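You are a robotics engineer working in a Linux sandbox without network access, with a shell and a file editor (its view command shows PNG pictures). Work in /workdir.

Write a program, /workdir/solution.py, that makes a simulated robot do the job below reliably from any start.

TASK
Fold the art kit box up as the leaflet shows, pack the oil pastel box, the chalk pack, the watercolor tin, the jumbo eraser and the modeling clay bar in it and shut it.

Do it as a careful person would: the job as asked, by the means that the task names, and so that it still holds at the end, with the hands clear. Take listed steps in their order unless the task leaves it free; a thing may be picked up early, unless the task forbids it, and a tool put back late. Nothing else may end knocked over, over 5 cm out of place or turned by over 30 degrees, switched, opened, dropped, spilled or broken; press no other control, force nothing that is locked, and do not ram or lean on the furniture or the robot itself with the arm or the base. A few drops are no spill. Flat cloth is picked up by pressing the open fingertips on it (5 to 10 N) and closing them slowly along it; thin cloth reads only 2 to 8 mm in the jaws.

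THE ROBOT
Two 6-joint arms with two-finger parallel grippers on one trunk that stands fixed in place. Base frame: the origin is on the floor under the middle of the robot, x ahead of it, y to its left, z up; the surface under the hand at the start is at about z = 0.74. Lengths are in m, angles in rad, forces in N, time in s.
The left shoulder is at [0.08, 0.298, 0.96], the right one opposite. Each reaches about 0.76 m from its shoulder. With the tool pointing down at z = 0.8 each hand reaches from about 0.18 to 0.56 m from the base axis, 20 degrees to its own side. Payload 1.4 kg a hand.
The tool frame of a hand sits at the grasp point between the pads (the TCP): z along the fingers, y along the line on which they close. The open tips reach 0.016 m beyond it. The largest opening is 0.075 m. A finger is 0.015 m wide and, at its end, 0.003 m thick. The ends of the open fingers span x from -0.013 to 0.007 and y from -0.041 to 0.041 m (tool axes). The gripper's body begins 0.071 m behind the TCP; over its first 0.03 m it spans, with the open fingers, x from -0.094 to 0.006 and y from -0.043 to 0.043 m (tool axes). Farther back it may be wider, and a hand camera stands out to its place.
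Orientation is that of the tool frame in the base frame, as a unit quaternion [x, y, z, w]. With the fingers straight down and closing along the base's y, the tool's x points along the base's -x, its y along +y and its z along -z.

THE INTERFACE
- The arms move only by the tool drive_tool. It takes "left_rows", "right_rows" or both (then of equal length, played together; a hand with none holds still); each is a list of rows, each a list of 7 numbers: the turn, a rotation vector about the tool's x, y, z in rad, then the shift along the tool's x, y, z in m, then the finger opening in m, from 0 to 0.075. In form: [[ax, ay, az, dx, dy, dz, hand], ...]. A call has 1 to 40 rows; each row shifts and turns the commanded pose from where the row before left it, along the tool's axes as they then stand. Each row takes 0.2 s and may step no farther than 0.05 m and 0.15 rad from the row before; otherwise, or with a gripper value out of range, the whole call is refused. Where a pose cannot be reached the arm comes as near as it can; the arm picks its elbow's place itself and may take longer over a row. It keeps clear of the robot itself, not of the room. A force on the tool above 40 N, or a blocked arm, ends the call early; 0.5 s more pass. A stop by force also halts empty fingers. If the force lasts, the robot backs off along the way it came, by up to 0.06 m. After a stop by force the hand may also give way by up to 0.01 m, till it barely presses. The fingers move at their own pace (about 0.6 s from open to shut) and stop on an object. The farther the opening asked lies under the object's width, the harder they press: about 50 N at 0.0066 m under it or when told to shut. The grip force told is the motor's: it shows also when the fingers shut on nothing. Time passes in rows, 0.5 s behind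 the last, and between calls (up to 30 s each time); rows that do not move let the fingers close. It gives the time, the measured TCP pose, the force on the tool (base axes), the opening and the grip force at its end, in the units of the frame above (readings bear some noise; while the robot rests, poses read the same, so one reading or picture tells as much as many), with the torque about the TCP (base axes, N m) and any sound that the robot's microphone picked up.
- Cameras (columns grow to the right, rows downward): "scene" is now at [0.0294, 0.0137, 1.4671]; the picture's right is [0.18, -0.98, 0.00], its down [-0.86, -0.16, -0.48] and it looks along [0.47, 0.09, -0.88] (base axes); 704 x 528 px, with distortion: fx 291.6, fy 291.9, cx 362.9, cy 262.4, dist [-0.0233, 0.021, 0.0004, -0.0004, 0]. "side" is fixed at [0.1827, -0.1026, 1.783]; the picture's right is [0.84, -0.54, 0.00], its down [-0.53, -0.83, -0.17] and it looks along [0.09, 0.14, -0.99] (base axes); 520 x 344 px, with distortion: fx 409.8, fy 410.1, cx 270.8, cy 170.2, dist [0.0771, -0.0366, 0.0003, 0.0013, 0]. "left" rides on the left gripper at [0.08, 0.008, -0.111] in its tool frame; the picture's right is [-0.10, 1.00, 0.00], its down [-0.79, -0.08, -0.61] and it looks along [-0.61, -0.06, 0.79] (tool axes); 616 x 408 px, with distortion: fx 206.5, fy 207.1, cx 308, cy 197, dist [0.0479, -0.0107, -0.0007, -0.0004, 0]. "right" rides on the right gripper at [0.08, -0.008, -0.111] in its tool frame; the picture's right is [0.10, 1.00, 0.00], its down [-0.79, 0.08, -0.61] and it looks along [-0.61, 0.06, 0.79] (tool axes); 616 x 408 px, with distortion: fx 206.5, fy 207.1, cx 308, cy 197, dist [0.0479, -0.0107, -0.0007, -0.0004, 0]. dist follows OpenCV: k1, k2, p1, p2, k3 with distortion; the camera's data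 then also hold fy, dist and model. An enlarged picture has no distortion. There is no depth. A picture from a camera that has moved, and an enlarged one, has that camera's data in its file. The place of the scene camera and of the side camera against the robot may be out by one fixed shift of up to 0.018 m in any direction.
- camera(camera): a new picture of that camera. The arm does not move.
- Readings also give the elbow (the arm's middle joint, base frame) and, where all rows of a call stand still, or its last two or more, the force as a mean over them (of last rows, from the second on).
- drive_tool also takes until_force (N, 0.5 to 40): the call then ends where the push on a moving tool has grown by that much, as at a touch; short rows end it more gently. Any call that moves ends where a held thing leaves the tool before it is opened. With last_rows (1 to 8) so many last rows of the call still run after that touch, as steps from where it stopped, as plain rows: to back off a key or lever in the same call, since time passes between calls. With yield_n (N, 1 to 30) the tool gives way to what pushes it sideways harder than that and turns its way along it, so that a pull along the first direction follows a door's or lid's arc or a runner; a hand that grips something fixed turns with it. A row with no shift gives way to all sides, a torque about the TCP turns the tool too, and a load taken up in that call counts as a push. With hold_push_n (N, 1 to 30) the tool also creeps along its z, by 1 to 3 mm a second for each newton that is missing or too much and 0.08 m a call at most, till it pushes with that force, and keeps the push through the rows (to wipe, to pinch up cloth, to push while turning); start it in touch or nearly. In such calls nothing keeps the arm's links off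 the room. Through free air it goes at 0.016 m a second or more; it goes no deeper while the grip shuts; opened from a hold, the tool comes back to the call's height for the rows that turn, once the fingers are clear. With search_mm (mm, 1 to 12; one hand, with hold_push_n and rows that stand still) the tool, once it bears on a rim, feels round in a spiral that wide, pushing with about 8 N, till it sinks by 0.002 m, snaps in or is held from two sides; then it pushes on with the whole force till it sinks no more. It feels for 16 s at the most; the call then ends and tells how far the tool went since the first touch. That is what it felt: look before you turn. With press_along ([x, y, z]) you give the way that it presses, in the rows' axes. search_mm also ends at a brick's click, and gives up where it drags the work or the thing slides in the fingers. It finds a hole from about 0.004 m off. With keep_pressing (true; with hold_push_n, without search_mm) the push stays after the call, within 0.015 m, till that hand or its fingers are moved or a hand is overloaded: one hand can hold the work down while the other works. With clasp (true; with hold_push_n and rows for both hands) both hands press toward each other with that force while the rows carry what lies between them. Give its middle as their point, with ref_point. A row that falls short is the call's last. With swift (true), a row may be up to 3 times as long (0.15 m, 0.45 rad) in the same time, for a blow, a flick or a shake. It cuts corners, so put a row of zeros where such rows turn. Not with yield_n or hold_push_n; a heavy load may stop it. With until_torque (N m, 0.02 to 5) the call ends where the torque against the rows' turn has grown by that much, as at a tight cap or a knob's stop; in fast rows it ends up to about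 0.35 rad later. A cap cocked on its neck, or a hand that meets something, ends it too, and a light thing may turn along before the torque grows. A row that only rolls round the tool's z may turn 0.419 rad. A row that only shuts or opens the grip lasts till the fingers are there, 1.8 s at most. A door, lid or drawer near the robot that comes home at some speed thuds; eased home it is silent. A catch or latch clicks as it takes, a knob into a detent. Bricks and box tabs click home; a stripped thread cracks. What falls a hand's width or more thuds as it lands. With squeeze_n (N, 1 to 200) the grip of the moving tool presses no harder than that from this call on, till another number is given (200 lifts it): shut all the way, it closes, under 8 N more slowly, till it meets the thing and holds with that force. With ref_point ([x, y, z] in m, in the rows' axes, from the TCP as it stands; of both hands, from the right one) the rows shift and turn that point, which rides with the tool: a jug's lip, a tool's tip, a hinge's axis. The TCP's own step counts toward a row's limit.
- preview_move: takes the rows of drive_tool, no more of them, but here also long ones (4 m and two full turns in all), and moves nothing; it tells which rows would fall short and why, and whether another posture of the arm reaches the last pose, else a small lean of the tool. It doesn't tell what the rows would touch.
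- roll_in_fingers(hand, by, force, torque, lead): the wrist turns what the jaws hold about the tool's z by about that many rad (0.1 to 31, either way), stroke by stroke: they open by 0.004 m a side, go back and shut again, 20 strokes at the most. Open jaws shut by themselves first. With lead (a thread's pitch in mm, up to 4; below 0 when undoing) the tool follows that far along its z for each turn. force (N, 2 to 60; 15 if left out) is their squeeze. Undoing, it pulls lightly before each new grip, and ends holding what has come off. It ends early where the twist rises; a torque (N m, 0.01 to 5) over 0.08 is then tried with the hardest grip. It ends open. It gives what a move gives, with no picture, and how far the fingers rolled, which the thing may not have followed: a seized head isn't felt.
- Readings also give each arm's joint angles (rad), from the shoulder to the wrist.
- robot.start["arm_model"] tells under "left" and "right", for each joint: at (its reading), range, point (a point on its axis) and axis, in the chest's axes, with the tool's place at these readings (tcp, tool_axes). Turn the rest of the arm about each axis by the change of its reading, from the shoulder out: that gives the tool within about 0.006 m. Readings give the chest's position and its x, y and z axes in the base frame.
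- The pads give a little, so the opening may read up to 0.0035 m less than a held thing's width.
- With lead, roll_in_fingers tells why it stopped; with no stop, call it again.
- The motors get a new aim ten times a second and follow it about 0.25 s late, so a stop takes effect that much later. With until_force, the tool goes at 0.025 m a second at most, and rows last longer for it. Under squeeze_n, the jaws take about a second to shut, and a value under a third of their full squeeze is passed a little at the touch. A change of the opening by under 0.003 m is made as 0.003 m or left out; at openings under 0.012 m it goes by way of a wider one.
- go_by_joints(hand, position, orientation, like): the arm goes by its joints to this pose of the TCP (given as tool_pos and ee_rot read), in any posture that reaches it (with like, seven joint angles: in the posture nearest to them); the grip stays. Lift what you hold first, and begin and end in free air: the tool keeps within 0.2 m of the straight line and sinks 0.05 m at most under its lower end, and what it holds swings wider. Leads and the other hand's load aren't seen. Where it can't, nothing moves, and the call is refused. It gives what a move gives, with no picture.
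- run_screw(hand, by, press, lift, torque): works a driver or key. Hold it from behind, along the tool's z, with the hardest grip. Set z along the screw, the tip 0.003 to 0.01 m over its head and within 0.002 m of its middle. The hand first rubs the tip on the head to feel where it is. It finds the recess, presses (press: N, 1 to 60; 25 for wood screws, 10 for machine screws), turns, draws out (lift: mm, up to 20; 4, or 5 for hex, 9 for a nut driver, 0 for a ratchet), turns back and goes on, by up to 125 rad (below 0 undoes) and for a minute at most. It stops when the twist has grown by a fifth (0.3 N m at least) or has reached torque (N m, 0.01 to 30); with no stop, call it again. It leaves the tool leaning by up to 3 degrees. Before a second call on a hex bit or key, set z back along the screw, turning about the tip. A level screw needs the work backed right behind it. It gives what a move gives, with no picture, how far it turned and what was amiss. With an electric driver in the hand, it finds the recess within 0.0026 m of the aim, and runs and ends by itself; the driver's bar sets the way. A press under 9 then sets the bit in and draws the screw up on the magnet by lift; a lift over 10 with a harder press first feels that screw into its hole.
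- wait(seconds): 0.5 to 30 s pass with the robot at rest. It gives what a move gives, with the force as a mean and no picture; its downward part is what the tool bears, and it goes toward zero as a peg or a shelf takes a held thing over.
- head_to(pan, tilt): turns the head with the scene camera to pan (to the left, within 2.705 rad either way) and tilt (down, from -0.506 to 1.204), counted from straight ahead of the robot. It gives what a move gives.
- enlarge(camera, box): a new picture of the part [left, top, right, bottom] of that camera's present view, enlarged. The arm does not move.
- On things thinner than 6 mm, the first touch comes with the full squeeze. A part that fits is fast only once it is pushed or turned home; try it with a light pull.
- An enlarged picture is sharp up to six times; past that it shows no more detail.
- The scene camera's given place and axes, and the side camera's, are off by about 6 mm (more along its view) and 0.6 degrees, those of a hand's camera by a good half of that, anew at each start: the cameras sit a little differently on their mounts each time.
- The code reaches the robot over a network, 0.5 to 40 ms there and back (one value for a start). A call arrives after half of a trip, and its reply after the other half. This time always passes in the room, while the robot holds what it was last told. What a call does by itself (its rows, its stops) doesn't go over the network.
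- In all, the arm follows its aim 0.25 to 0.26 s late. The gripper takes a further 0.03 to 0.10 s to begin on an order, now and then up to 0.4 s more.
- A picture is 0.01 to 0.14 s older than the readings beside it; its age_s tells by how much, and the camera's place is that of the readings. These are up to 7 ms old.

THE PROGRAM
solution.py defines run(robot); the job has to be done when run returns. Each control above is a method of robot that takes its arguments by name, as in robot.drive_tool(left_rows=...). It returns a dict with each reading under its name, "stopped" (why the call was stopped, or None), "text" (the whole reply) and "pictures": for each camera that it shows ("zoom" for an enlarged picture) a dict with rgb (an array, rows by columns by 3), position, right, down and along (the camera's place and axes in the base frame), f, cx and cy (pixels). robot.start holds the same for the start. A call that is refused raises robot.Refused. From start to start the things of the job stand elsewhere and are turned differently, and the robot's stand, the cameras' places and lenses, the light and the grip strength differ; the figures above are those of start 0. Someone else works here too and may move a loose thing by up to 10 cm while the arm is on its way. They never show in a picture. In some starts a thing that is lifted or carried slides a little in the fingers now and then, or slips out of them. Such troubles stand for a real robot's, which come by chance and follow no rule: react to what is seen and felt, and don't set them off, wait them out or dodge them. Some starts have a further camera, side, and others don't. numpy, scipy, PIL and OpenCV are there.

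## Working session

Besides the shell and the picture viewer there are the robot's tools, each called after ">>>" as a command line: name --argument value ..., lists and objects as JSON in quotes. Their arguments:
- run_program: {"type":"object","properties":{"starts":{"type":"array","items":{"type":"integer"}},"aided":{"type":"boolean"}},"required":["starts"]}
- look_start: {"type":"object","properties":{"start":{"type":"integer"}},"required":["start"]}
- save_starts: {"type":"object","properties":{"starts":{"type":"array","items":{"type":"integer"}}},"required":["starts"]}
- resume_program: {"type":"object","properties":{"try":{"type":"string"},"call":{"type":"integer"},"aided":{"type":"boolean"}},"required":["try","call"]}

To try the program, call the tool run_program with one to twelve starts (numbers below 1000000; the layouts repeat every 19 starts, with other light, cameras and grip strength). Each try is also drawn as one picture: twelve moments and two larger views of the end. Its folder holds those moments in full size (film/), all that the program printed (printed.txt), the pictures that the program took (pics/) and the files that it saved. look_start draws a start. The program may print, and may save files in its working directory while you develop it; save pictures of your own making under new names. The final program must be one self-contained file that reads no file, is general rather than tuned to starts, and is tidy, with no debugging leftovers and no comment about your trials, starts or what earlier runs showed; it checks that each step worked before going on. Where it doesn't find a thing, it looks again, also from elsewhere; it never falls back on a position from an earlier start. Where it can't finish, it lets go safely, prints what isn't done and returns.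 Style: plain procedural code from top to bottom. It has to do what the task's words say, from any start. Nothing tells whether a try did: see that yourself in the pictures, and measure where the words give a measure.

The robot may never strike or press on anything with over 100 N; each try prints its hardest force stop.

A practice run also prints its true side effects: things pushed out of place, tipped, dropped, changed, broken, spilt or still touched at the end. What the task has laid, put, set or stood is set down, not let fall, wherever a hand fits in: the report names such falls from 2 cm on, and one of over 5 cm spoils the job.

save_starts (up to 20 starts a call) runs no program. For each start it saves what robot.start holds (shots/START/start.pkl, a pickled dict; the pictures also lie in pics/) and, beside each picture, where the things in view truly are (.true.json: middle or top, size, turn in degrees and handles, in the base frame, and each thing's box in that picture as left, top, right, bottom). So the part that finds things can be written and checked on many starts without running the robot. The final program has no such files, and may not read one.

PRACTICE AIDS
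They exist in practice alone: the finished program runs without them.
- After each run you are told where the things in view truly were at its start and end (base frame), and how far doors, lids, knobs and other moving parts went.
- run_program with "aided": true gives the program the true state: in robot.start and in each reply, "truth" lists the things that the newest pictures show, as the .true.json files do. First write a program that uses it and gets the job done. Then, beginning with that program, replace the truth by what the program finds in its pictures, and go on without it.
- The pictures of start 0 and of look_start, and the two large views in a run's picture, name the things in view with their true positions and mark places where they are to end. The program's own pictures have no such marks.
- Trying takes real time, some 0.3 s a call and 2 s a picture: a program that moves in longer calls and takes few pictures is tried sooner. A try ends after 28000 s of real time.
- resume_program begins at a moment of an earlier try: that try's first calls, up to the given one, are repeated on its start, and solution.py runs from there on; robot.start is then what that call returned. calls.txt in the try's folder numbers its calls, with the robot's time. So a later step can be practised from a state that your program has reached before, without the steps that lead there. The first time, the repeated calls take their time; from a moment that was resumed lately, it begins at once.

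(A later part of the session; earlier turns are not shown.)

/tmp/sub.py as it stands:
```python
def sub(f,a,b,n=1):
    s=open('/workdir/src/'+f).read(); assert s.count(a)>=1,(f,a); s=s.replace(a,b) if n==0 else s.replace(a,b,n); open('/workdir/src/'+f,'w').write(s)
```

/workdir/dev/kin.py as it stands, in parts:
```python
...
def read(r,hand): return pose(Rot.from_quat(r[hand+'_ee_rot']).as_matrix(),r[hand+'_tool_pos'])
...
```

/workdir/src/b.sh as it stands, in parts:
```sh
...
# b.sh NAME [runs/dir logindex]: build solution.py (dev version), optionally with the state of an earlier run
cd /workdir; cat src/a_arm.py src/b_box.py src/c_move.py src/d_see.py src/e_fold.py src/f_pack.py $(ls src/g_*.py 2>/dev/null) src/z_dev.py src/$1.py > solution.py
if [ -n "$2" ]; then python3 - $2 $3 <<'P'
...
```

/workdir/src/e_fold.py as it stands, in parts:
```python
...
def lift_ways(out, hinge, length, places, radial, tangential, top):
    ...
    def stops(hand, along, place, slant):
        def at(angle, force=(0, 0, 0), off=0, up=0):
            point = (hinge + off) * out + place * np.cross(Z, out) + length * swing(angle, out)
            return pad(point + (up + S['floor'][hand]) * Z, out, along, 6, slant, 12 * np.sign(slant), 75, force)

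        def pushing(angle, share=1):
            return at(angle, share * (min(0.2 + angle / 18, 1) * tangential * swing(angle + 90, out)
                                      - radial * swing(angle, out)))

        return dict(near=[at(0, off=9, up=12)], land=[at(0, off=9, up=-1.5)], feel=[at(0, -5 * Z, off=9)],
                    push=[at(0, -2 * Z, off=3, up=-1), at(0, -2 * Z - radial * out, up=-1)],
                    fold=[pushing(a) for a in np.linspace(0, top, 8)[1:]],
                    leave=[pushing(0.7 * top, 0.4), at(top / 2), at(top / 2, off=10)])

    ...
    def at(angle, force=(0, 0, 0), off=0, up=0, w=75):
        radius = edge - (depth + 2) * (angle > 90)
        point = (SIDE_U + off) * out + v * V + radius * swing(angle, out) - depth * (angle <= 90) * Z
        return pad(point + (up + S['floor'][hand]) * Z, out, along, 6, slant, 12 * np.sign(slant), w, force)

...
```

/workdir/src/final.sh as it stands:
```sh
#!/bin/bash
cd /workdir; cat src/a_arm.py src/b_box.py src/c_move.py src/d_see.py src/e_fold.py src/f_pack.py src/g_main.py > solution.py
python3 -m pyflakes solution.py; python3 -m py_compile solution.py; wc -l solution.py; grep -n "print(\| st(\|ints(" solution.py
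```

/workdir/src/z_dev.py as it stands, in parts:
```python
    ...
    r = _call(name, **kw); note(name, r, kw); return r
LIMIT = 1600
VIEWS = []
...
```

```bash
cd /workdir; cat > /tmp/ed7.py <<'EOF'
exec(open('/tmp/sub.py').read())
sub('e_fold.py',"dict(near=[at(0, off=9, up=12)], land=[at(0, off=9, up=-1.5)], feel=[at(0, -5 * Z, off=9)],","dict(near=[at(0, off=11, up=12)], land=[at(0, off=11, up=-1.5)], feel=[at(0, -5 * Z, off=11)],")
sub('z_dev.py',"LIMIT = 1600","LIMIT = 1450")
EOF
python3 /tmp/ed7.py; cat src/b.sh src/final.sh; bash src/b.sh x8; python3 -m pyflakes solution.py 2>/dev/null | head; (timeout 100 python3 dev/mock2.py /workdir/runs/104_start29; cut -c1-140 /tmp/mock/out.txt | grep -v "^[0-9]* [a-z]* |" | tail -30)
```

```text
#!/bin/bash
# b.sh NAME [runs/dir logindex]: build solution.py (dev version), optionally with the state of an earlier run
cd /workdir; cat src/a_arm.py src/b_box.py src/c_move.py src/d_see.py src/e_fold.py src/f_pack.py $(ls src/g_*.py 2>/dev/null) src/z_dev.py src/$1.py > solution.py
if [ -n "$2" ]; then python3 - $2 $3 <<'P'
import sys, pickle, base64, zlib
e = pickle.load(open(sys.argv[1] + '/log.pkl', 'rb'))[int(sys.argv[2])]
s = open('solution.py').read().replace('RESUME = None', 'RESUME = ' + repr(base64.b64encode(zlib.compress(pickle.dumps((e['S'], e['TRUE']))))))
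open('solution.py', 'w').write(s)
P
python3 dev/at.py $2 $3; fi
python3 -m pyflakes solution.py 2>/dev/null | grep -v redefinition; python3 -m py_compile solution.py
#!/bin/bash
cd /workdir; cat src/a_arm.py src/b_box.py src/c_move.py src/d_see.py src/e_fold.py src/f_pack.py src/g_main.py > solution.py
python3 -m pyflakes solution.py; python3 -m py_compile solution.py; wc -l solution.py; grep -n "print(\| st(\|ints(" solution.py
== 0 far {'far': 14} 1s
plan 2.05 right [138 37 16] [[-0.21, -0.97, -0.14], [-0.07, 0.16, -0.98]] [-45.  20.   3.] [[0.77, 0.64, -0.02], [0.07, -0.12, -0.99]]
== 32.7 far {'far': 86, 'far front': -28, 'far back': -28} 1s
plan 1.07 right [135 7 13] [[-0.21, -0.97, -0.14], [-0.07, 0.16, -0.98]] [-20.   0.   3.] [[0.22, 0.97, -0.13], [0.35, -0.2, -0.91]]
== 71.8 near move 0.380 -0.260 -24 24s
== 82.1 near {'near': 14} 13s
plan 4.95 left [-138 53 16] [[-0.21, -0.97, 0.14], [0.07, -0.16, -0.98]] [-25.  60.   3.] [[-0.96, -0.13, 0.23], [-0.26, 0.46, -0.85]]
== 107.6 near move 0.343 -0.240 -32 12s
== 117.7 near {'near': 86, 'near front': -28, 'near back': -28} 2s
plan 1.69 left [-135 23 12] [[-0.2, -0.94, 0.28], [0.05, -0.29, -0.96]] [20.  0.  3.] [[-0.1, 0.92, 0.38], [-0.2, 0.35, -0.91]]
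== 152.4 far front move 0.393 -0.220 0 2s
== 163.9 far front {'near back': 83} 2s
plan 1.31 right [-125 -122 65] [[-0.0, 0.97, 0.26], [0.14, 0.26, -0.96]] [ 0. 10.  3.] [[-0.22, 0.75, -0.63], [-0.0, -0.64, -0.77]]
== 189.0 far front {'near front': 83} 2s
plan 0.7 left [-125 124 65] [[0.0, 0.82, -0.57], [0.14, -0.57, -0.81]] [  0. -10.   3.] [[-0.5, -0.87, 0.0], [-0.12, 0.07, -0.99]]
== 209.7 far front {'far back': 83} 2s
plan 1.46 right [125 -122 65] [[-0.0, 1.0, 0.09], [-0.14, 0.09, -0.99]] [ 0. 10.  3.] [[-0.22, 0.75, -0.63], [-0.0, -0.64, -0.77]]
== 236.0 far front {'far front': 83} 1s
plan 2.84 left [125 124 65] [[0.25, 0.81, -0.53], [0.14, -0.57, -0.81]] [  0. -10.   3.] [[-0.94, 0.33, 0.11], [-0.07, 0.12, -0.99]]
== 258.9 inner {'front': 10, 'top': 4, 'inner': 3} 1s
plan 1.01 left [7 176 12] [[-0.97, -0.21, -0.14], [0.16, -0.07, -0.98]] [0. 5. 3.] [[-0.76, 0.63, 0.13], [-0.07, 0.12, -0.99]]
trouble: 88 no posture found
== 282.9 inner move 0.355 -0.200 12 11s
```

>>> run_program --starts '[59,60,63,64,65,66,67,69,70,71,75,80]' --aided true

```text
start 59: the program ran to its end; ended at 1066 s after 512 calls; force stops 0; side effects: none; picture: runs/108_start59/film.png
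truly, at the start (base frame, m): art kit box middle [0.451, -0.14, 0.741], turned 152.0 degrees; oil pastel box middle [0.543, 0.159, 0.754], turned -87.0 degrees; art kit box inside top [0.45, -0.142, 0.743], turned 152.0 degrees; chalk pack middle [0.465, 0.17, 0.755], turned -91.0 degrees; watercolor tin middle [0.392, 0.156, 0.753], turned -87.0 degrees; jumbo eraser middle [0.328, 0.167, 0.754], turned -91.0 degrees; modeling clay bar middle [0.27, 0.154, 0.755], turned -87.0 degrees; art kit box right side middle [0.329, -0.076, 0.741], turned to 0.0 degrees (shut 90.0, open 0.0); art kit box right back ear middle [0.274, -0.18, 0.741], turned to 0.0 degrees (shut 90.0, open 0.0); art kit box right front ear middle [0.384, 0.028, 0.741], turned to -0.0 degrees (shut 90.0, open 0.0); supplies mat middle [0.413, 0.163, 0.742], turned -89.0 degrees; art kit box back wall middle [0.396, -0.245, 0.741], turned to -0.0 degrees (shut 90.0, open 0.0); art kit box front wall middle [0.506, -0.036, 0.741], turned to -0.0 degrees (shut 90.0, open 0.0); art kit box wall top middle [0.52, -0.009, 0.741], turned to -0.0 degrees (shut 90.0, open 0.0); art kit box right lid wing middle [0.228, -0.288, 0.741], turned to 0.0 degrees (shut 90.0, open 0.0); art kit box inner wall middle [0.534, 0.017, 0.741], turned to -0.0 degrees (shut 90.0, open 0.0)
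truly, at the end (base frame, m): art kit box middle [0.43, -0.065, 0.741], turned 151.0 degrees; oil pastel box middle [0.363, -0.06, 0.752], turned 62.0 degrees; art kit box inside top [0.429, -0.066, 0.743], turned 151.0 degrees; chalk pack middle [0.448, -0.089, 0.753], turned -28.0 degrees; watercolor tin middle [0.478, -0.047, 0.751], turned -29.0 degrees; jumbo eraser middle [0.404, 0.002, 0.752], turned -28.0 degrees; modeling clay bar middle [0.415, -0.127, 0.753], turned -28.0 degrees; supplies mat middle [0.413, 0.163, 0.742], turned -89.0 degrees; art kit box right front ear middle [0.4, 0.053, 0.768], turned to 89.6 degrees (shut 90.0, open 0.0); art kit box wall top middle [0.472, 0.013, 0.795], turned to 82.5 degrees (shut 90.0, open 0.0); art kit box right side middle [0.332, -0.011, 0.768], turned to 89.6 degrees (shut 90.0, open 0.0); art kit box right lid wing middle [0.336, -0.018, 0.77], turned to 97.1 degrees (shut 90.0, open 0.0); art kit box front wall middle [0.474, 0.016, 0.768], turned to 89.5 degrees (shut 90.0, open 0.0); art kit box inner wall middle [0.47, 0.01, 0.769], turned to 96.7 degrees (shut 90.0, open 0.0); art kit box lid flap middle [0.468, 0.006, 0.766], turned to 85.6 degrees (shut 90.0, open 0.0); art kit box left back ear middle [0.459, -0.182, 0.768], turned to 89.5 degrees (shut 90.0, open 0.0)
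truly, parts that move: art kit box right side turns from 90 (shut) to 0 (open) degrees: 0 at the start, 0 to 160.4 on the way, 89.6 at the end; art kit box right back ear turns from 90 (shut) to 0 (open) degrees: 0 at the start, -76.3 to 160.4 on the way, 84.4 at the end; art kit box right front ear turns from 90 (shut) to 0 (open) degrees: -0 at the start, -76.4 to 160.8 on the way, 89.6 at the end; art kit box back wall turns from 90 (shut) to 0 (open) degrees: -0 at the start, -0.2 to 90.5 on the way, 87.9 at the end; art kit box front wall turns from 90 (shut) to 0 (open) degrees: -0 at the start, -0.1 to 90.6 on the way, 89.5 at the end; art kit box wall top turns from 90 (shut) to 0 (open) degrees: -0 at the start, -0 to 98.3 on the way, 82.5 at the end; art kit box right lid wing turns from 90 (shut) to 0 (open) degrees: 0 at the start, 0 to 172 on the way, 97.1 at the end; art kit box inner wall turns from 90 (shut) to 0 (open) degrees: -0 at the start, -1.6 to 110.7 on the way, 96.7 at the end

start 60: the program ran to its end; ended at 1451 s after 717 calls; force stops 1, the hardest at 40 N; side effects: art box lid is still touched; art box right dust is still touched; picture: runs/108_start60/film.png
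truly, at the start (base frame, m): art kit box middle [0.478, -0.107, 0.741], turned 166.0 degrees; oil pastel box middle [0.364, 0.245, 0.754], turned 126.0 degrees; art kit box inside top [0.478, -0.109, 0.743], turned 166.0 degrees; chalk pack middle [0.435, 0.279, 0.755], turned 122.0 degrees; watercolor tin middle [0.489, 0.33, 0.753], turned 126.0 degrees; jumbo eraser middle [0.549, 0.355, 0.754], turned 122.0 degrees; modeling clay bar middle [0.59, 0.398, 0.755], turned 126.0 degrees; art kit box right side middle [0.344, -0.074, 0.741], turned to 0.0 degrees (shut 90.0, open 0.0); art kit box right front ear middle [0.372, 0.04, 0.741], turned to -0.0 degrees (shut 90.0, open 0.0); art kit box right back ear middle [0.316, -0.188, 0.741], turned to 0.0 degrees (shut 90.0, open 0.0); art kit box front wall middle [0.506, 0.008, 0.741], turned to -0.0 degrees (shut 90.0, open 0.0); art kit box wall top middle [0.513, 0.037, 0.741], turned to -0.0 degrees (shut 90.0, open 0.0); art kit box back wall middle [0.45, -0.222, 0.741], turned to -0.0 degrees (shut 90.0, open 0.0); art kit box right lid wing middle [0.298, -0.305, 0.741], turned to 0.0 degrees (shut 90.0, open 0.0); art kit box inner wall middle [0.52, 0.065, 0.741], turned to -0.0 degrees (shut 90.0, open 0.0); art kit box lid middle [0.423, -0.332, 0.741], turned to 0.0 degrees (shut 90.0, open 0.0)
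truly, at the end (base frame, m): art kit box middle [0.35, 0.241, 0.803], turned 152.0 degrees; oil pastel box middle [0.364, 0.246, 0.754], turned 126.0 degrees; art kit box inside top [0.35, 0.24, 0.805], turned 152.0 degrees; chalk pack middle [0.436, 0.279, 0.755], turned 122.0 degrees; watercolor tin middle [0.489, 0.33, 0.753], turned 126.0 degrees; jumbo eraser middle [0.549, 0.355, 0.754], turned 122.0 degrees; modeling clay bar middle [0.59, 0.398, 0.755], turned 126.0 degrees; art kit box inner wall middle [0.413, 0.331, 0.851], turned to 71.3 degrees (shut 90.0, open 0.0); art kit box right side middle [0.26, 0.292, 0.859], turned to 83.7 degrees (shut 90.0, open 0.0); art kit box right front ear middle [0.327, 0.361, 0.846], turned to 82.0 degrees (shut 90.0, open 0.0); art kit box wall top middle [0.419, 0.352, 0.834], turned to 31.4 degrees (shut 90.0, open 0.0); art kit box right back ear middle [0.245, 0.197, 0.863], turned to 82.8 degrees (shut 90.0, open 0.0); art kit box front wall middle [0.404, 0.337, 0.813], turned to 50.0 degrees (shut 90.0, open 0.0); art kit box left front ear middle [0.47, 0.283, 0.8], turned to 85.2 degrees (shut 90.0, open 0.0); art kit box back wall middle [0.298, 0.136, 0.815], turned to 1.6 degrees (shut 90.0, open 0.0); art kit box left side middle [0.454, 0.189, 0.799], turned to 85.5 degrees (shut 90.0, open 0.0)
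truly, parts that move: art kit box right side turns from 90 (shut) to 0 (open) degrees: 0 at the start, 0 to 142.4 on the way, 83.7 at the end; art kit box right front ear turns from 90 (shut) to 0 (open) degrees: -0 at the start, -16.8 to 158.9 on the way, 82 at the end; art kit box right back ear turns from 90 (shut) to 0 (open) degrees: 0 at the start, -16.7 to 160.1 on the way, 82.8 at the end; art kit box front wall turns from 90 (shut) to 0 (open) degrees: -0 at the start, -0.2 to 90.6 on the way, 50 at the end; art kit box wall top turns from 90 (shut) to 0 (open) degrees: -0 at the start, -0 to 59.4 on the way, 31.4 at the end; art kit box back wall turns from 90 (shut) to 0 (open) degrees: -0 at the start, -2.4 to 9.9 on the way, 1.6 at the end; art kit box right lid wing turns from 90 (shut) to 0 (open) degrees: 0 at the start, 0 to 0.1 on the way, 0.1 at the end; art kit box inner wall turns from 90 (shut) to 0 (open) degrees: -0 at the start, -0 to 123.6 on the way, 71.3 at the end

start 63: the program ran to its end; ended at 1270 s after 617 calls; force stops 0; side effects: none; picture: runs/108_start63/film.png
truly, at the start (base frame, m): art kit box middle [0.362, -0.227, 0.741], turned 178.0 degrees; oil pastel box middle [0.483, 0.138, 0.754], turned -96.0 degrees; art kit box inside top [0.362, -0.228, 0.743], turned 178.0 degrees; chalk pack middle [0.408, 0.161, 0.755], turned -100.0 degrees; watercolor tin middle [0.334, 0.159, 0.753], turned -96.0 degrees; jumbo eraser middle [0.272, 0.18, 0.754], turned -100.0 degrees; modeling clay bar middle [0.213, 0.176, 0.755], turned -96.0 degrees; supplies mat middle [0.355, 0.162, 0.742], turned -98.0 degrees; art kit box right front ear middle [0.229, -0.103, 0.741], turned to -0.0 degrees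 (shut 90.0, open 0.0); art kit box wall top middle [0.368, -0.079, 0.741], turned to -0.0 degrees (shut 90.0, open 0.0); art kit box front wall middle [0.367, -0.108, 0.741], turned to -0.0 degrees (shut 90.0, open 0.0); art kit box inner wall middle [0.369, -0.049, 0.741], turned to -0.0 degrees (shut 90.0, open 0.0); art kit box right side middle [0.224, -0.221, 0.741], turned to 0.0 degrees (shut 90.0, open 0.0); art kit box left front ear middle [0.505, -0.115, 0.741], turned to -0.0 degrees (shut 90.0, open 0.0); art kit box right back ear middle [0.219, -0.338, 0.741], turned to 0.0 degrees (shut 90.0, open 0.0); art kit box left side middle [0.5, -0.232, 0.741], turned to 0.0 degrees (shut 90.0, open 0.0)
truly, at the end (base frame, m): art kit box middle [0.415, -0.064, 0.741], turned 153.0 degrees; oil pastel box middle [0.346, -0.065, 0.752], turned -116.0 degrees; art kit box inside top [0.414, -0.066, 0.743], turned 153.0 degrees; chalk pack middle [0.446, -0.094, 0.753], turned -28.0 degrees; watercolor tin middle [0.466, -0.05, 0.751], turned -27.0 degrees; jumbo eraser middle [0.388, -0.001, 0.752], turned -27.0 degrees; modeling clay bar middle [0.406, -0.13, 0.753], turned -26.0 degrees; supplies mat middle [0.355, 0.162, 0.742], turned -98.0 degrees; art kit box right front ear middle [0.382, 0.052, 0.768], turned to 89.6 degrees (shut 90.0, open 0.0); art kit box wall top middle [0.455, 0.015, 0.795], turned to 83.2 degrees (shut 90.0, open 0.0); art kit box front wall middle [0.457, 0.018, 0.768], turned to 89.5 degrees (shut 90.0, open 0.0); art kit box inner wall middle [0.453, 0.012, 0.769], turned to 95.9 degrees (shut 90.0, open 0.0); art kit box right side middle [0.316, -0.013, 0.768], turned to 89.6 degrees (shut 90.0, open 0.0); art kit box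 lid flap middle [0.451, 0.008, 0.766], turned to 85.6 degrees (shut 90.0, open 0.0); art kit box right lid wing middle [0.32, -0.021, 0.77], turned to 97.3 degrees (shut 90.0, open 0.0); art kit box left back ear middle [0.449, -0.18, 0.768], turned to 89.5 degrees (shut 90.0, open 0.0)
truly, parts that move: art kit box right front ear turns from 90 (shut) to 0 (open) degrees: -0 at the start, -76.6 to 159.4 on the way, 89.6 at the end; art kit box wall top turns from 90 (shut) to 0 (open) degrees: -0 at the start, -0 to 101.5 on the way, 83.2 at the end; art kit box front wall turns from 90 (shut) to 0 (open) degrees: -0 at the start, -0.1 to 90.5 on the way, 89.5 at the end; art kit box inner wall turns from 90 (shut) to 0 (open) degrees: -0 at the start, -0 to 109.9 on the way, 95.9 at the end; art kit box right side turns from 90 (shut) to 0 (open) degrees: 0 at the start, 0 to 160.4 on the way, 89.6 at the end; art kit box left front ear turns from 90 (shut) to 0 (open) degrees: -0 at the start, -75 to 162.4 on the way, 89.6 at the end; art kit box right back ear turns from 90 (shut) to 0 (open) degrees: 0 at the start, -76.5 to 161.1 on the way, 83.8 at the end; art kit box left side turns from 90 (shut) to 0 (open) degrees: 0 at the start, 0 to 160 on the way, 89.6 at the end

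start 64: the program ran to its end; ended at 1069 s after 523 calls; force stops 0; side effects: none; picture: runs/108_start64/film.png
truly, at the start (base frame, m): art kit box middle [0.371, -0.05, 0.741], turned -178.0 degrees; oil pastel box middle [0.512, 0.25, 0.754], turned -88.0 degrees; art kit box inside top [0.371, -0.052, 0.743], turned -178.0 degrees; chalk pack middle [0.434, 0.262, 0.755], turned -92.0 degrees; watercolor tin middle [0.361, 0.25, 0.753], turned -88.0 degrees; jumbo eraser middle [0.297, 0.263, 0.754], turned -92.0 degrees; modeling clay bar middle [0.239, 0.251, 0.755], turned -88.0 degrees; art kit box right side middle [0.232, -0.054, 0.741], turned to 0.0 degrees (shut 90.0, open 0.0); supplies mat middle [0.382, 0.256, 0.742], turned -90.0 degrees; art kit box right front ear middle [0.229, 0.063, 0.741], turned to -0.0 degrees (shut 90.0, open 0.0); art kit box right back ear middle [0.236, -0.172, 0.741], turned to 0.0 degrees (shut 90.0, open 0.0); art kit box front wall middle [0.367, 0.068, 0.741], turned to -0.0 degrees (shut 90.0, open 0.0); art kit box inner wall middle [0.365, 0.127, 0.741], turned to -0.0 degrees (shut 90.0, open 0.0); art kit box wall top middle [0.366, 0.098, 0.741], turned to -0.0 degrees (shut 90.0, open 0.0); art kit box back wall middle [0.374, -0.168, 0.741], turned to -0.0 degrees (shut 90.0, open 0.0); art kit box left side middle [0.509, -0.046, 0.741], turned to 0.0 degrees (shut 90.0, open 0.0)
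truly, at the end (base frame, m): art kit box middle [0.418, -0.075, 0.741], turned 152.0 degrees; oil pastel box middle [0.348, -0.074, 0.752], turned -118.0 degrees; art kit box inside top [0.417, -0.077, 0.743], turned 152.0 degrees; chalk pack middle [0.441, -0.103, 0.753], turned -28.0 degrees; watercolor tin middle [0.467, -0.056, 0.751], turned -28.0 degrees; jumbo eraser middle [0.389, -0.006, 0.752], turned 151.0 degrees; modeling clay bar middle [0.412, -0.139, 0.753], turned -29.0 degrees; supplies mat middle [0.382, 0.256, 0.742], turned -90.0 degrees; art kit box right front ear middle [0.387, 0.042, 0.768], turned to 89.6 degrees (shut 90.0, open 0.0); art kit box wall top middle [0.46, 0.003, 0.795], turned to 83.9 degrees (shut 90.0, open 0.0); art kit box right side middle [0.319, -0.022, 0.768], turned to 89.6 degrees (shut 90.0, open 0.0); art kit box front wall middle [0.461, 0.006, 0.768], turned to 89.5 degrees (shut 90.0, open 0.0); art kit box inner wall middle [0.458, -0.001, 0.769], turned to 95.3 degrees (shut 90.0, open 0.0); art kit box right lid wing middle [0.324, -0.03, 0.771], turned to 97.0 degrees (shut 90.0, open 0.0); art kit box lid flap middle [0.456, -0.005, 0.766], turned to 85.4 degrees (shut 90.0, open 0.0); art kit box left back ear middle [0.448, -0.192, 0.768], turned to 89.5 degrees (shut 90.0, open 0.0)
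truly, parts that move: art kit box right side turns from 90 (shut) to 0 (open) degrees: 0 at the start, 0 to 160.2 on the way, 89.6 at the end; art kit box right front ear turns from 90 (shut) to 0 (open) degrees: -0 at the start, -76 to 159.8 on the way, 89.6 at the end; art kit box right back ear turns from 90 (shut) to 0 (open) degrees: 0 at the start, -75.9 to 161 on the way, 84.2 at the end; art kit box front wall turns from 90 (shut) to 0 (open) degrees: -0 at the start, -0.1 to 90.6 on the way, 89.5 at the end; art kit box inner wall turns from 90 (shut) to 0 (open) degrees: -0 at the start, -1.6 to 110.2 on the way, 95.3 at the end; art kit box wall top turns from 90 (shut) to 0 (open) degrees: -0 at the start, -0 to 102.8 on the way, 83.9 at the end; art kit box back wall turns from 90 (shut) to 0 (open) degrees: -0 at the start, -0 to 90.5 on the way, 87.8 at the end; art kit box left side turns from 90 (shut) to 0 (open) degrees: 0 at the start, 0 to 159.7 on the way, 90.4 at the end

start 65: the program ran to its end; ended at 957 s after 487 calls; force stops 0; side effects: none; picture: runs/108_start65/film.png
truly, at the start (base frame, m): art kit box middle [0.413, -0.118, 0.741], turned 170.0 degrees; oil pastel box middle [0.568, 0.261, 0.754], turned -78.0 degrees; art kit box inside top [0.412, -0.12, 0.743], turned 170.0 degrees; chalk pack middle [0.489, 0.26, 0.755], turned -82.0 degrees; watercolor tin middle [0.42, 0.236, 0.753], turned -78.0 degrees; jumbo eraser middle [0.354, 0.237, 0.754], turned -82.0 degrees; modeling clay bar middle [0.299, 0.215, 0.755], turned -78.0 degrees; art kit box right side middle [0.276, -0.094, 0.741], turned to 0.0 degrees (shut 90.0, open 0.0); art kit box right front ear middle [0.297, 0.022,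 0.741], turned to -0.0 degrees (shut 90.0, open 0.0); art kit box front wall middle [0.433, -0.001, 0.741], turned to -0.0 degrees (shut 90.0, open 0.0); art kit box right back ear middle [0.257, -0.21, 0.741], turned to 0.0 degrees (shut 90.0, open 0.0); art kit box wall top middle [0.438, 0.028, 0.741], turned to -0.0 degrees (shut 90.0, open 0.0); art kit box inner wall middle [0.443, 0.057, 0.741], turned to -0.0 degrees (shut 90.0, open 0.0); art kit box back wall middle [0.392, -0.234, 0.741], turned to -0.0 degrees (shut 90.0, open 0.0); art kit box right lid wing middle [0.247, -0.327, 0.741], turned to 0.0 degrees (shut 90.0, open 0.0); art kit box left side middle [0.549, -0.141, 0.741], turned to 0.0 degrees (shut 90.0, open 0.0)
truly, at the end (base frame, m): art kit box middle [0.421, -0.073, 0.741], turned 157.0 degrees; oil pastel box middle [0.356, -0.072, 0.752], turned 67.0 degrees; art kit box inside top [0.42, -0.074, 0.743], turned 157.0 degrees; chalk pack middle [0.45, -0.097, 0.753], turned -26.0 degrees; watercolor tin middle [0.47, -0.051, 0.751], turned -22.0 degrees; jumbo eraser middle [0.385, -0.004, 0.752], turned 156.0 degrees; modeling clay bar middle [0.417, -0.136, 0.753], turned -23.0 degrees; supplies mat middle [0.439, 0.245, 0.742], turned -80.0 degrees; art kit box right front ear middle [0.38, 0.041, 0.768], turned to 89.6 degrees (shut 90.0, open 0.0); art kit box wall top middle [0.456, 0.008, 0.795], turned to 82.9 degrees (shut 90.0, open 0.0); art kit box front wall middle [0.457, 0.011, 0.768], turned to 89.5 degrees (shut 90.0, open 0.0); art kit box inner wall middle [0.454, 0.005, 0.769], turned to 96.3 degrees (shut 90.0, open 0.0); art kit box lid flap middle [0.452, 0.001, 0.766], turned to 85.4 degrees (shut 90.0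, open 0.0); art kit box right side middle [0.318, -0.029, 0.768], turned to 90.1 degrees (shut 90.0, open 0.0); art kit box right lid wing middle [0.323, -0.035, 0.77], turned to 97.1 degrees (shut 90.0, open 0.0); art kit box left back ear middle [0.461, -0.187, 0.768], turned to 89.5 degrees (shut 90.0, open 0.0)
truly, parts that move: art kit box right side turns from 90 (shut) to 0 (open) degrees: 0 at the start, 0 to 160.5 on the way, 90.1 at the end; art kit box right front ear turns from 90 (shut) to 0 (open) degrees: -0 at the start, -76.9 to 160.8 on the way, 89.6 at the end; art kit box front wall turns from 90 (shut) to 0 (open) degrees: -0 at the start, -0.1 to 90.5 on the way, 89.5 at the end; art kit box right back ear turns from 90 (shut) to 0 (open) degrees: 0 at the start, -76.8 to 166.5 on the way, 90 at the end; art kit box wall top turns from 90 (shut) to 0 (open) degrees: -0 at the start, -0 to 102.2 on the way, 82.9 at the end; art kit box inner wall turns from 90 (shut) to 0 (open) degrees: -0 at the start, -1.6 to 110.8 on the way, 96.3 at the end; art kit box back wall turns from 90 (shut) to 0 (open) degrees: -0 at the start, -0 to 90.5 on the way, 87.8 at the end; art kit box right lid wing turns from 90 (shut) to 0 (open) degrees: 0 at the start, 0 to 172 on the way, 97.1 at the end

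start 66: the program ran to its end; ended at 1062 s after 514 calls; force stops 0; side effects: none; picture: runs/108_start66/film.png
truly, at the start (base frame, m): art kit box middle [0.394, -0.123, 0.741], turned 172.0 degrees; oil pastel box middle [0.494, 0.244, 0.754], turned -76.0 degrees; art kit box inside top [0.394, -0.124, 0.743], turned 172.0 degrees; chalk pack middle [0.415, 0.239, 0.755], turned -80.0 degrees; watercolor tin middle [0.346, 0.213, 0.753], turned -76.0 degrees; jumbo eraser middle [0.281, 0.212, 0.754], turned -80.0 degrees; modeling clay bar middle [0.227, 0.188, 0.755], turned -76.0 degrees; supplies mat middle [0.366, 0.223, 0.742], turned -78.0 degrees; art kit box right front ear middle [0.273, 0.012, 0.741], turned to -0.0 degrees (shut 90.0, open 0.0); art kit box right side middle [0.257, -0.105, 0.741], turned to 0.0 degrees (shut 90.0, open 0.0); art kit box front wall middle [0.41, -0.006, 0.741], turned to -0.0 degrees (shut 90.0, open 0.0); art kit box wall top middle [0.414, 0.024, 0.741], turned to -0.0 degrees (shut 90.0, open 0.0); art kit box inner wall middle [0.418, 0.053, 0.741], turned to -0.0 degrees (shut 90.0, open 0.0); art kit box right back ear middle [0.242, -0.221, 0.741], turned to 0.0 degrees (shut 90.0, open 0.0); art kit box back wall middle [0.379, -0.24, 0.741], turned to -0.0 degrees (shut 90.0, open 0.0); art kit box left front ear middle [0.546, -0.024, 0.741], turned to -0.0 degrees (shut 90.0, open 0.0)
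truly, at the end (base frame, m): art kit box middle [0.417, -0.081, 0.741], turned 151.0 degrees; oil pastel box middle [0.35, -0.077, 0.752], turned 62.0 degrees; art kit box inside top [0.416, -0.083, 0.743], turned 151.0 degrees; chalk pack middle [0.443, -0.111, 0.753], turned -28.0 degrees; watercolor tin middle [0.466, -0.066, 0.751], turned -28.0 degrees; jumbo eraser middle [0.393, -0.015, 0.752], turned -29.0 degrees; modeling clay bar middle [0.407, -0.146, 0.753], turned -28.0 degrees; supplies mat middle [0.366, 0.223, 0.742], turned -78.0 degrees; art kit box right front ear middle [0.388, 0.036, 0.768], turned to 89.6 degrees (shut 90.0, open 0.0); art kit box wall top middle [0.46, -0.004, 0.795], turned to 83.0 degrees (shut 90.0, open 0.0); art kit box right side middle [0.32, -0.028, 0.768], turned to 90.1 degrees (shut 90.0, open 0.0); art kit box front wall middle [0.461, -0.001, 0.768], turned to 89.5 degrees (shut 90.0, open 0.0); art kit box left back ear middle [0.446, -0.199, 0.768], turned to 89.6 degrees (shut 90.0, open 0.0); art kit box inner wall middle [0.458, -0.007, 0.769], turned to 96.1 degrees (shut 90.0, open 0.0); art kit box right lid wing middle [0.324, -0.034, 0.77], turned to 96.7 degrees (shut 90.0, open 0.0); art kit box lid flap middle [0.456, -0.011, 0.766], turned to 87.0 degrees (shut 90.0, open 0.0)
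truly, parts that move: art kit box right front ear turns from 90 (shut) to 0 (open) degrees: -0 at the start, -76.5 to 159.9 on the way, 89.6 at the end; art kit box right side turns from 90 (shut) to 0 (open) degrees: 0 at the start, 0 to 160.4 on the way, 90.1 at the end; art kit box front wall turns from 90 (shut) to 0 (open) degrees: -0 at the start, -0 to 90.6 on the way, 89.5 at the end; art kit box wall top turns from 90 (shut) to 0 (open) degrees: -0 at the start, -0 to 92.7 on the way, 83 at the end; art kit box inner wall turns from 90 (shut) to 0 (open) degrees: -0 at the start, -0 to 110.7 on the way, 96.1 at the end; art kit box right back ear turns from 90 (shut) to 0 (open) degrees: 0 at the start, -76.5 to 161.4 on the way, 87.7 at the end; art kit box back wall turns from 90 (shut) to 0 (open) degrees: -0 at the start, -0.4 to 90.5 on the way, 89.1 at the end; art kit box left front ear turns from 90 (shut) to 0 (open) degrees: -0 at the start, -74.5 to 160.4 on the way, 89.6 at the end

start 67: the program ran to its end; ended at 1221 s after 567 calls; force stops 0; side effects: none; picture: runs/108_start67/film.png
truly, at the start (base frame, m): art kit box middle [0.347, -0.227, 0.741], turned 155.0 degrees; oil pastel box middle [0.243, 0.096, 0.754], turned 93.0 degrees; art kit box inside top [0.346, -0.229, 0.743], turned 155.0 degrees; chalk pack middle [0.321, 0.084, 0.755], turned 89.0 degrees; watercolor tin middle [0.394, 0.097, 0.753], turned 93.0 degrees; jumbo eraser middle [0.458, 0.086, 0.754], turned 89.0 degrees; modeling clay bar middle [0.516, 0.098, 0.755], turned 93.0 degrees; art kit box front wall middle [0.398, -0.12, 0.741], turned to -0.0 degrees (shut 90.0, open 0.0); art kit box wall top middle [0.41, -0.093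, 0.741], turned to -0.0 degrees (shut 90.0, open 0.0); art kit box inner wall middle [0.423, -0.067, 0.741], turned to -0.0 degrees (shut 90.0, open 0.0); art kit box right side middle [0.222, -0.168, 0.741], turned to 0.0 degrees (shut 90.0, open 0.0); art kit box right front ear middle [0.273, -0.062, 0.741], turned to -0.0 degrees (shut 90.0, open 0.0); art kit box left side middle [0.472, -0.286, 0.741], turned to 0.0 degrees (shut 90.0, open 0.0); art kit box left front ear middle [0.522, -0.18, 0.741], turned to -0.0 degrees (shut 90.0, open 0.0); art kit box back wall middle [0.296, -0.334, 0.741], turned to -0.0 degrees (shut 90.0, open 0.0); art kit box right back ear middle [0.172, -0.274, 0.741], turned to 0.0 degrees (shut 90.0, open 0.0)
truly, at the end (base frame, m): art kit box middle [0.408, -0.123, 0.741], turned 162.0 degrees; oil pastel box middle [0.342, -0.114, 0.752], turned -110.0 degrees; art kit box inside top [0.408, -0.124, 0.743], turned 162.0 degrees; chalk pack middle [0.434, -0.135, 0.753], turned 171.0 degrees; watercolor tin middle [0.453, -0.092, 0.751], turned 166.0 degrees; jumbo eraser middle [0.372, -0.06, 0.752], turned 160.0 degrees; modeling clay bar middle [0.417, -0.178, 0.753], turned -178.0 degrees; supplies mat middle [0.376, 0.104, 0.742], turned 89.0 degrees; art kit box back wall middle [0.38, -0.211, 0.768], turned to 87.8 degrees (shut 90.0, open 0.0); art kit box right front ear middle [0.357, -0.013, 0.768], turned to 89.6 degrees (shut 90.0, open 0.0); art kit box left back ear middle [0.46, -0.232, 0.768], turned to 89.7 degrees (shut 90.0, open 0.0); art kit box wall top middle [0.435, -0.038, 0.795], turned to 82.9 degrees (shut 90.0, open 0.0); art kit box right back ear middle [0.303, -0.182, 0.768], turned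 to 89.8 degrees (shut 90.0, open 0.0); art kit box front wall middle [0.436, -0.035, 0.768], turned to 89.5 degrees (shut 90.0, open 0.0); art kit box inner wall middle [0.434, -0.042, 0.769], turned to 96.5 degrees (shut 90.0, open 0.0); art kit box lid flap middle [0.433, -0.046, 0.766], turned to 85.2 degrees (shut 90.0, open 0.0)
truly, parts that move: art kit box front wall turns from 90 (shut) to 0 (open) degrees: -0 at the start, -0.1 to 90.5 on the way, 89.5 at the end; art kit box wall top turns from 90 (shut) to 0 (open) degrees: -0 at the start, -0.3 to 99.8 on the way, 82.9 at the end; art kit box inner wall turns from 90 (shut) to 0 (open) degrees: -0 at the start, -1.6 to 110.9 on the way, 96.5 at the end; art kit box right side turns from 90 (shut) to 0 (open) degrees: 0 at the start, 0 to 158.1 on the way, 88.8 at the end; art kit box right front ear turns from 90 (shut) to 0 (open) degrees: -0 at the start, -64.3 to 160.6 on the way, 89.6 at the end; art kit box left side turns from 90 (shut) to 0 (open) degrees: 0 at the start, 0 to 160.6 on the way, 90.8 at the end; art kit box left front ear turns from 90 (shut) to 0 (open) degrees: -0 at the start, -77.1 to 160.5 on the way, 89.6 at the end; art kit box back wall turns from 90 (shut) to 0 (open) degrees: -0 at the start, -0.7 to 88.5 on the way, 87.8 at the end

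start 69: the program ran to its end; ended at 1452 s after 725 calls; force stops 1, the hardest at 40 N; side effects: art box lid is still touched; art box flap is still touched; art box right dust is still touched; picture: runs/108_start69/film.png
truly, at the start (base frame, m): art kit box middle [0.463, -0.25, 0.741], turned 179.0 degrees; oil pastel box middle [0.58, 0.148, 0.754], turned -88.0 degrees; art kit box inside top [0.463, -0.252, 0.743], turned 179.0 degrees; chalk pack middle [0.501, 0.16, 0.755], turned -92.0 degrees; watercolor tin middle [0.429, 0.147, 0.753], turned -88.0 degrees; jumbo eraser middle [0.364, 0.159, 0.754], turned -92.0 degrees; modeling clay bar middle [0.307, 0.146, 0.755], turned -88.0 degrees; art kit box right front ear middle [0.326, -0.131, 0.741], turned to -0.0 degrees (shut 90.0, open 0.0); supplies mat middle [0.449, 0.153, 0.742], turned -90.0 degrees; art kit box right side middle [0.325, -0.248, 0.741], turned to 0.0 degrees (shut 90.0, open 0.0); art kit box front wall middle [0.464, -0.132, 0.741], turned to -0.0 degrees (shut 90.0, open 0.0); art kit box wall top middle [0.465, -0.102, 0.741], turned to -0.0 degrees (shut 90.0, open 0.0); art kit box inner wall middle [0.465, -0.072, 0.741], turned to -0.0 degrees (shut 90.0, open 0.0); art kit box right back ear middle [0.324, -0.366, 0.741], turned to 0.0 degrees (shut 90.0, open 0.0); art kit box back wall middle [0.462, -0.368, 0.741], turned to -0.0 degrees (shut 90.0, open 0.0); art kit box left front ear middle [0.602, -0.134, 0.741], turned to -0.0 degrees (shut 90.0, open 0.0)
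truly, at the end (base frame, m): art kit box middle [0.308, 0.213, 0.794], turned 159.0 degrees; oil pastel box middle [0.58, 0.148, 0.754], turned -88.0 degrees; art kit box inside top [0.309, 0.211, 0.796], turned 159.0 degrees; chalk pack middle [0.501, 0.159, 0.755], turned -92.0 degrees; watercolor tin middle [0.436, 0.145, 0.753], turned -94.0 degrees; jumbo eraser middle [0.36, 0.159, 0.754], turned -92.0 degrees; modeling clay bar middle [0.307, 0.146, 0.755], turned -88.0 degrees; art kit box inner wall middle [0.363, 0.308, 0.837], turned to 73.4 degrees (shut 90.0, open 0.0); art kit box wall top middle [0.365, 0.331, 0.821], turned to 32.0 degrees (shut 90.0, open 0.0); art kit box right front ear middle [0.276, 0.325, 0.841], turned to 86.2 degrees (shut 90.0, open 0.0); art kit box right side middle [0.222, 0.249, 0.862], turned to 88.7 degrees (shut 90.0, open 0.0); art kit box front wall middle [0.35, 0.315, 0.801], turned to 50.6 degrees (shut 90.0, open 0.0); art kit box left front ear middle [0.421, 0.271, 0.778], turned to 84.2 degrees (shut 90.0, open 0.0); art kit box right back ear middle [0.219, 0.152, 0.862], turned to 80.0 degrees (shut 90.0, open 0.0)
truly, parts that move: art kit box right front ear turns from 90 (shut) to 0 (open) degrees: -0 at the start, -74.7 to 157.2 on the way, 86.2 at the end; art kit box right side turns from 90 (shut) to 0 (open) degrees: 0 at the start, 0 to 159.9 on the way, 88.7 at the end; art kit box front wall turns from 90 (shut) to 0 (open) degrees: -0 at the start, -0.1 to 90.6 on the way, 50.6 at the end; art kit box wall top turns from 90 (shut) to 0 (open) degrees: -0 at the start, -0 to 58.6 on the way, 32 at the end; art kit box inner wall turns from 90 (shut) to 0 (open) degrees: -0 at the start, -1.6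 to 125.1 on the way, 73.4 at the end; art kit box right back ear turns from 90 (shut) to 0 (open) degrees: 0 at the start, -74.6 to 157.4 on the way, 80 at the end; art kit box back wall turns from 90 (shut) to 0 (open) degrees: -0 at the start, -2.5 to 12 on the way, 0.8 at the end; art kit box left front ear turns from 90 (shut) to 0 (open) degrees: -0 at the start, -33.9 to 151.8 on the way, 84.2 at the end

start 70: the program ran to its end; ended at 1080 s after 527 calls; force stops 0; side effects: none; picture: runs/108_start70/film.png
truly, at the start (base frame, m): art kit box middle [0.474, -0.145, 0.741], turned 158.0 degrees; oil pastel box middle [0.597, 0.165, 0.754], turned -96.0 degrees; art kit box inside top [0.474, -0.147, 0.743], turned 158.0 degrees; chalk pack middle [0.521, 0.188, 0.755], turned -100.0 degrees; watercolor tin middle [0.447, 0.186, 0.753], turned -96.0 degrees; jumbo eraser middle [0.386, 0.207, 0.754], turned -100.0 degrees; modeling clay bar middle [0.327, 0.203, 0.755], turned -96.0 degrees; art kit box right side middle [0.346, -0.094, 0.741], turned to 0.0 degrees (shut 90.0, open 0.0); art kit box right back ear middle [0.303, -0.204, 0.741], turned to 0.0 degrees (shut 90.0, open 0.0); supplies mat middle [0.469, 0.189, 0.742], turned -98.0 degrees; art kit box right front ear middle [0.39, 0.015, 0.741], turned to -0.0 degrees (shut 90.0, open 0.0); art kit box back wall middle [0.43, -0.255, 0.741], turned to -0.0 degrees (shut 90.0, open 0.0); art kit box front wall middle [0.518, -0.036, 0.741], turned to -0.0 degrees (shut 90.0, open 0.0); art kit box right lid wing middle [0.269, -0.316, 0.741], turned to 0.0 degrees (shut 90.0, open 0.0); art kit box wall top middle [0.529, -0.008, 0.741], turned to -0.0 degrees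 (shut 90.0, open 0.0); art kit box inner wall middle [0.54, 0.019, 0.741], turned to -0.0 degrees (shut 90.0, open 0.0)
truly, at the end (base frame, m): art kit box middle [0.467, -0.067, 0.741], turned 165.0 degrees; oil pastel box middle [0.401, -0.079, 0.752], turned -105.0 degrees; art kit box inside top [0.467, -0.068, 0.743], turned 165.0 degrees; chalk pack middle [0.499, -0.088, 0.753], turned -15.0 degrees; watercolor tin middle [0.514, -0.038, 0.751], turned -15.0 degrees; jumbo eraser middle [0.427, -0.005, 0.752], turned -15.0 degrees; modeling clay bar middle [0.466, -0.129, 0.753], turned 165.0 degrees; supplies mat middle [0.469, 0.189, 0.742], turned -98.0 degrees; art kit box right front ear middle [0.411, 0.041, 0.768], turned to 89.6 degrees (shut 90.0, open 0.0); art kit box wall top middle [0.491, 0.019, 0.795], turned to 82.3 degrees (shut 90.0, open 0.0); art kit box front wall middle [0.492, 0.022, 0.768], turned to 89.5 degrees (shut 90.0, open 0.0); art kit box inner wall middle [0.49, 0.015, 0.769], turned to 96.9 degrees (shut 90.0, open 0.0); art kit box lid flap middle [0.489, 0.011, 0.766], turned to 85.6 degrees (shut 90.0, open 0.0); art kit box right side middle [0.36, -0.037, 0.768], turned to 89.9 degrees (shut 90.0, open 0.0); art kit box right lid wing middle [0.365, -0.043, 0.77], turned to 97.3 degrees (shut 90.0, open 0.0); art kit box back wall middle [0.442, -0.156, 0.768], turned to 87.9 degrees (shut 90.0, open 0.0)
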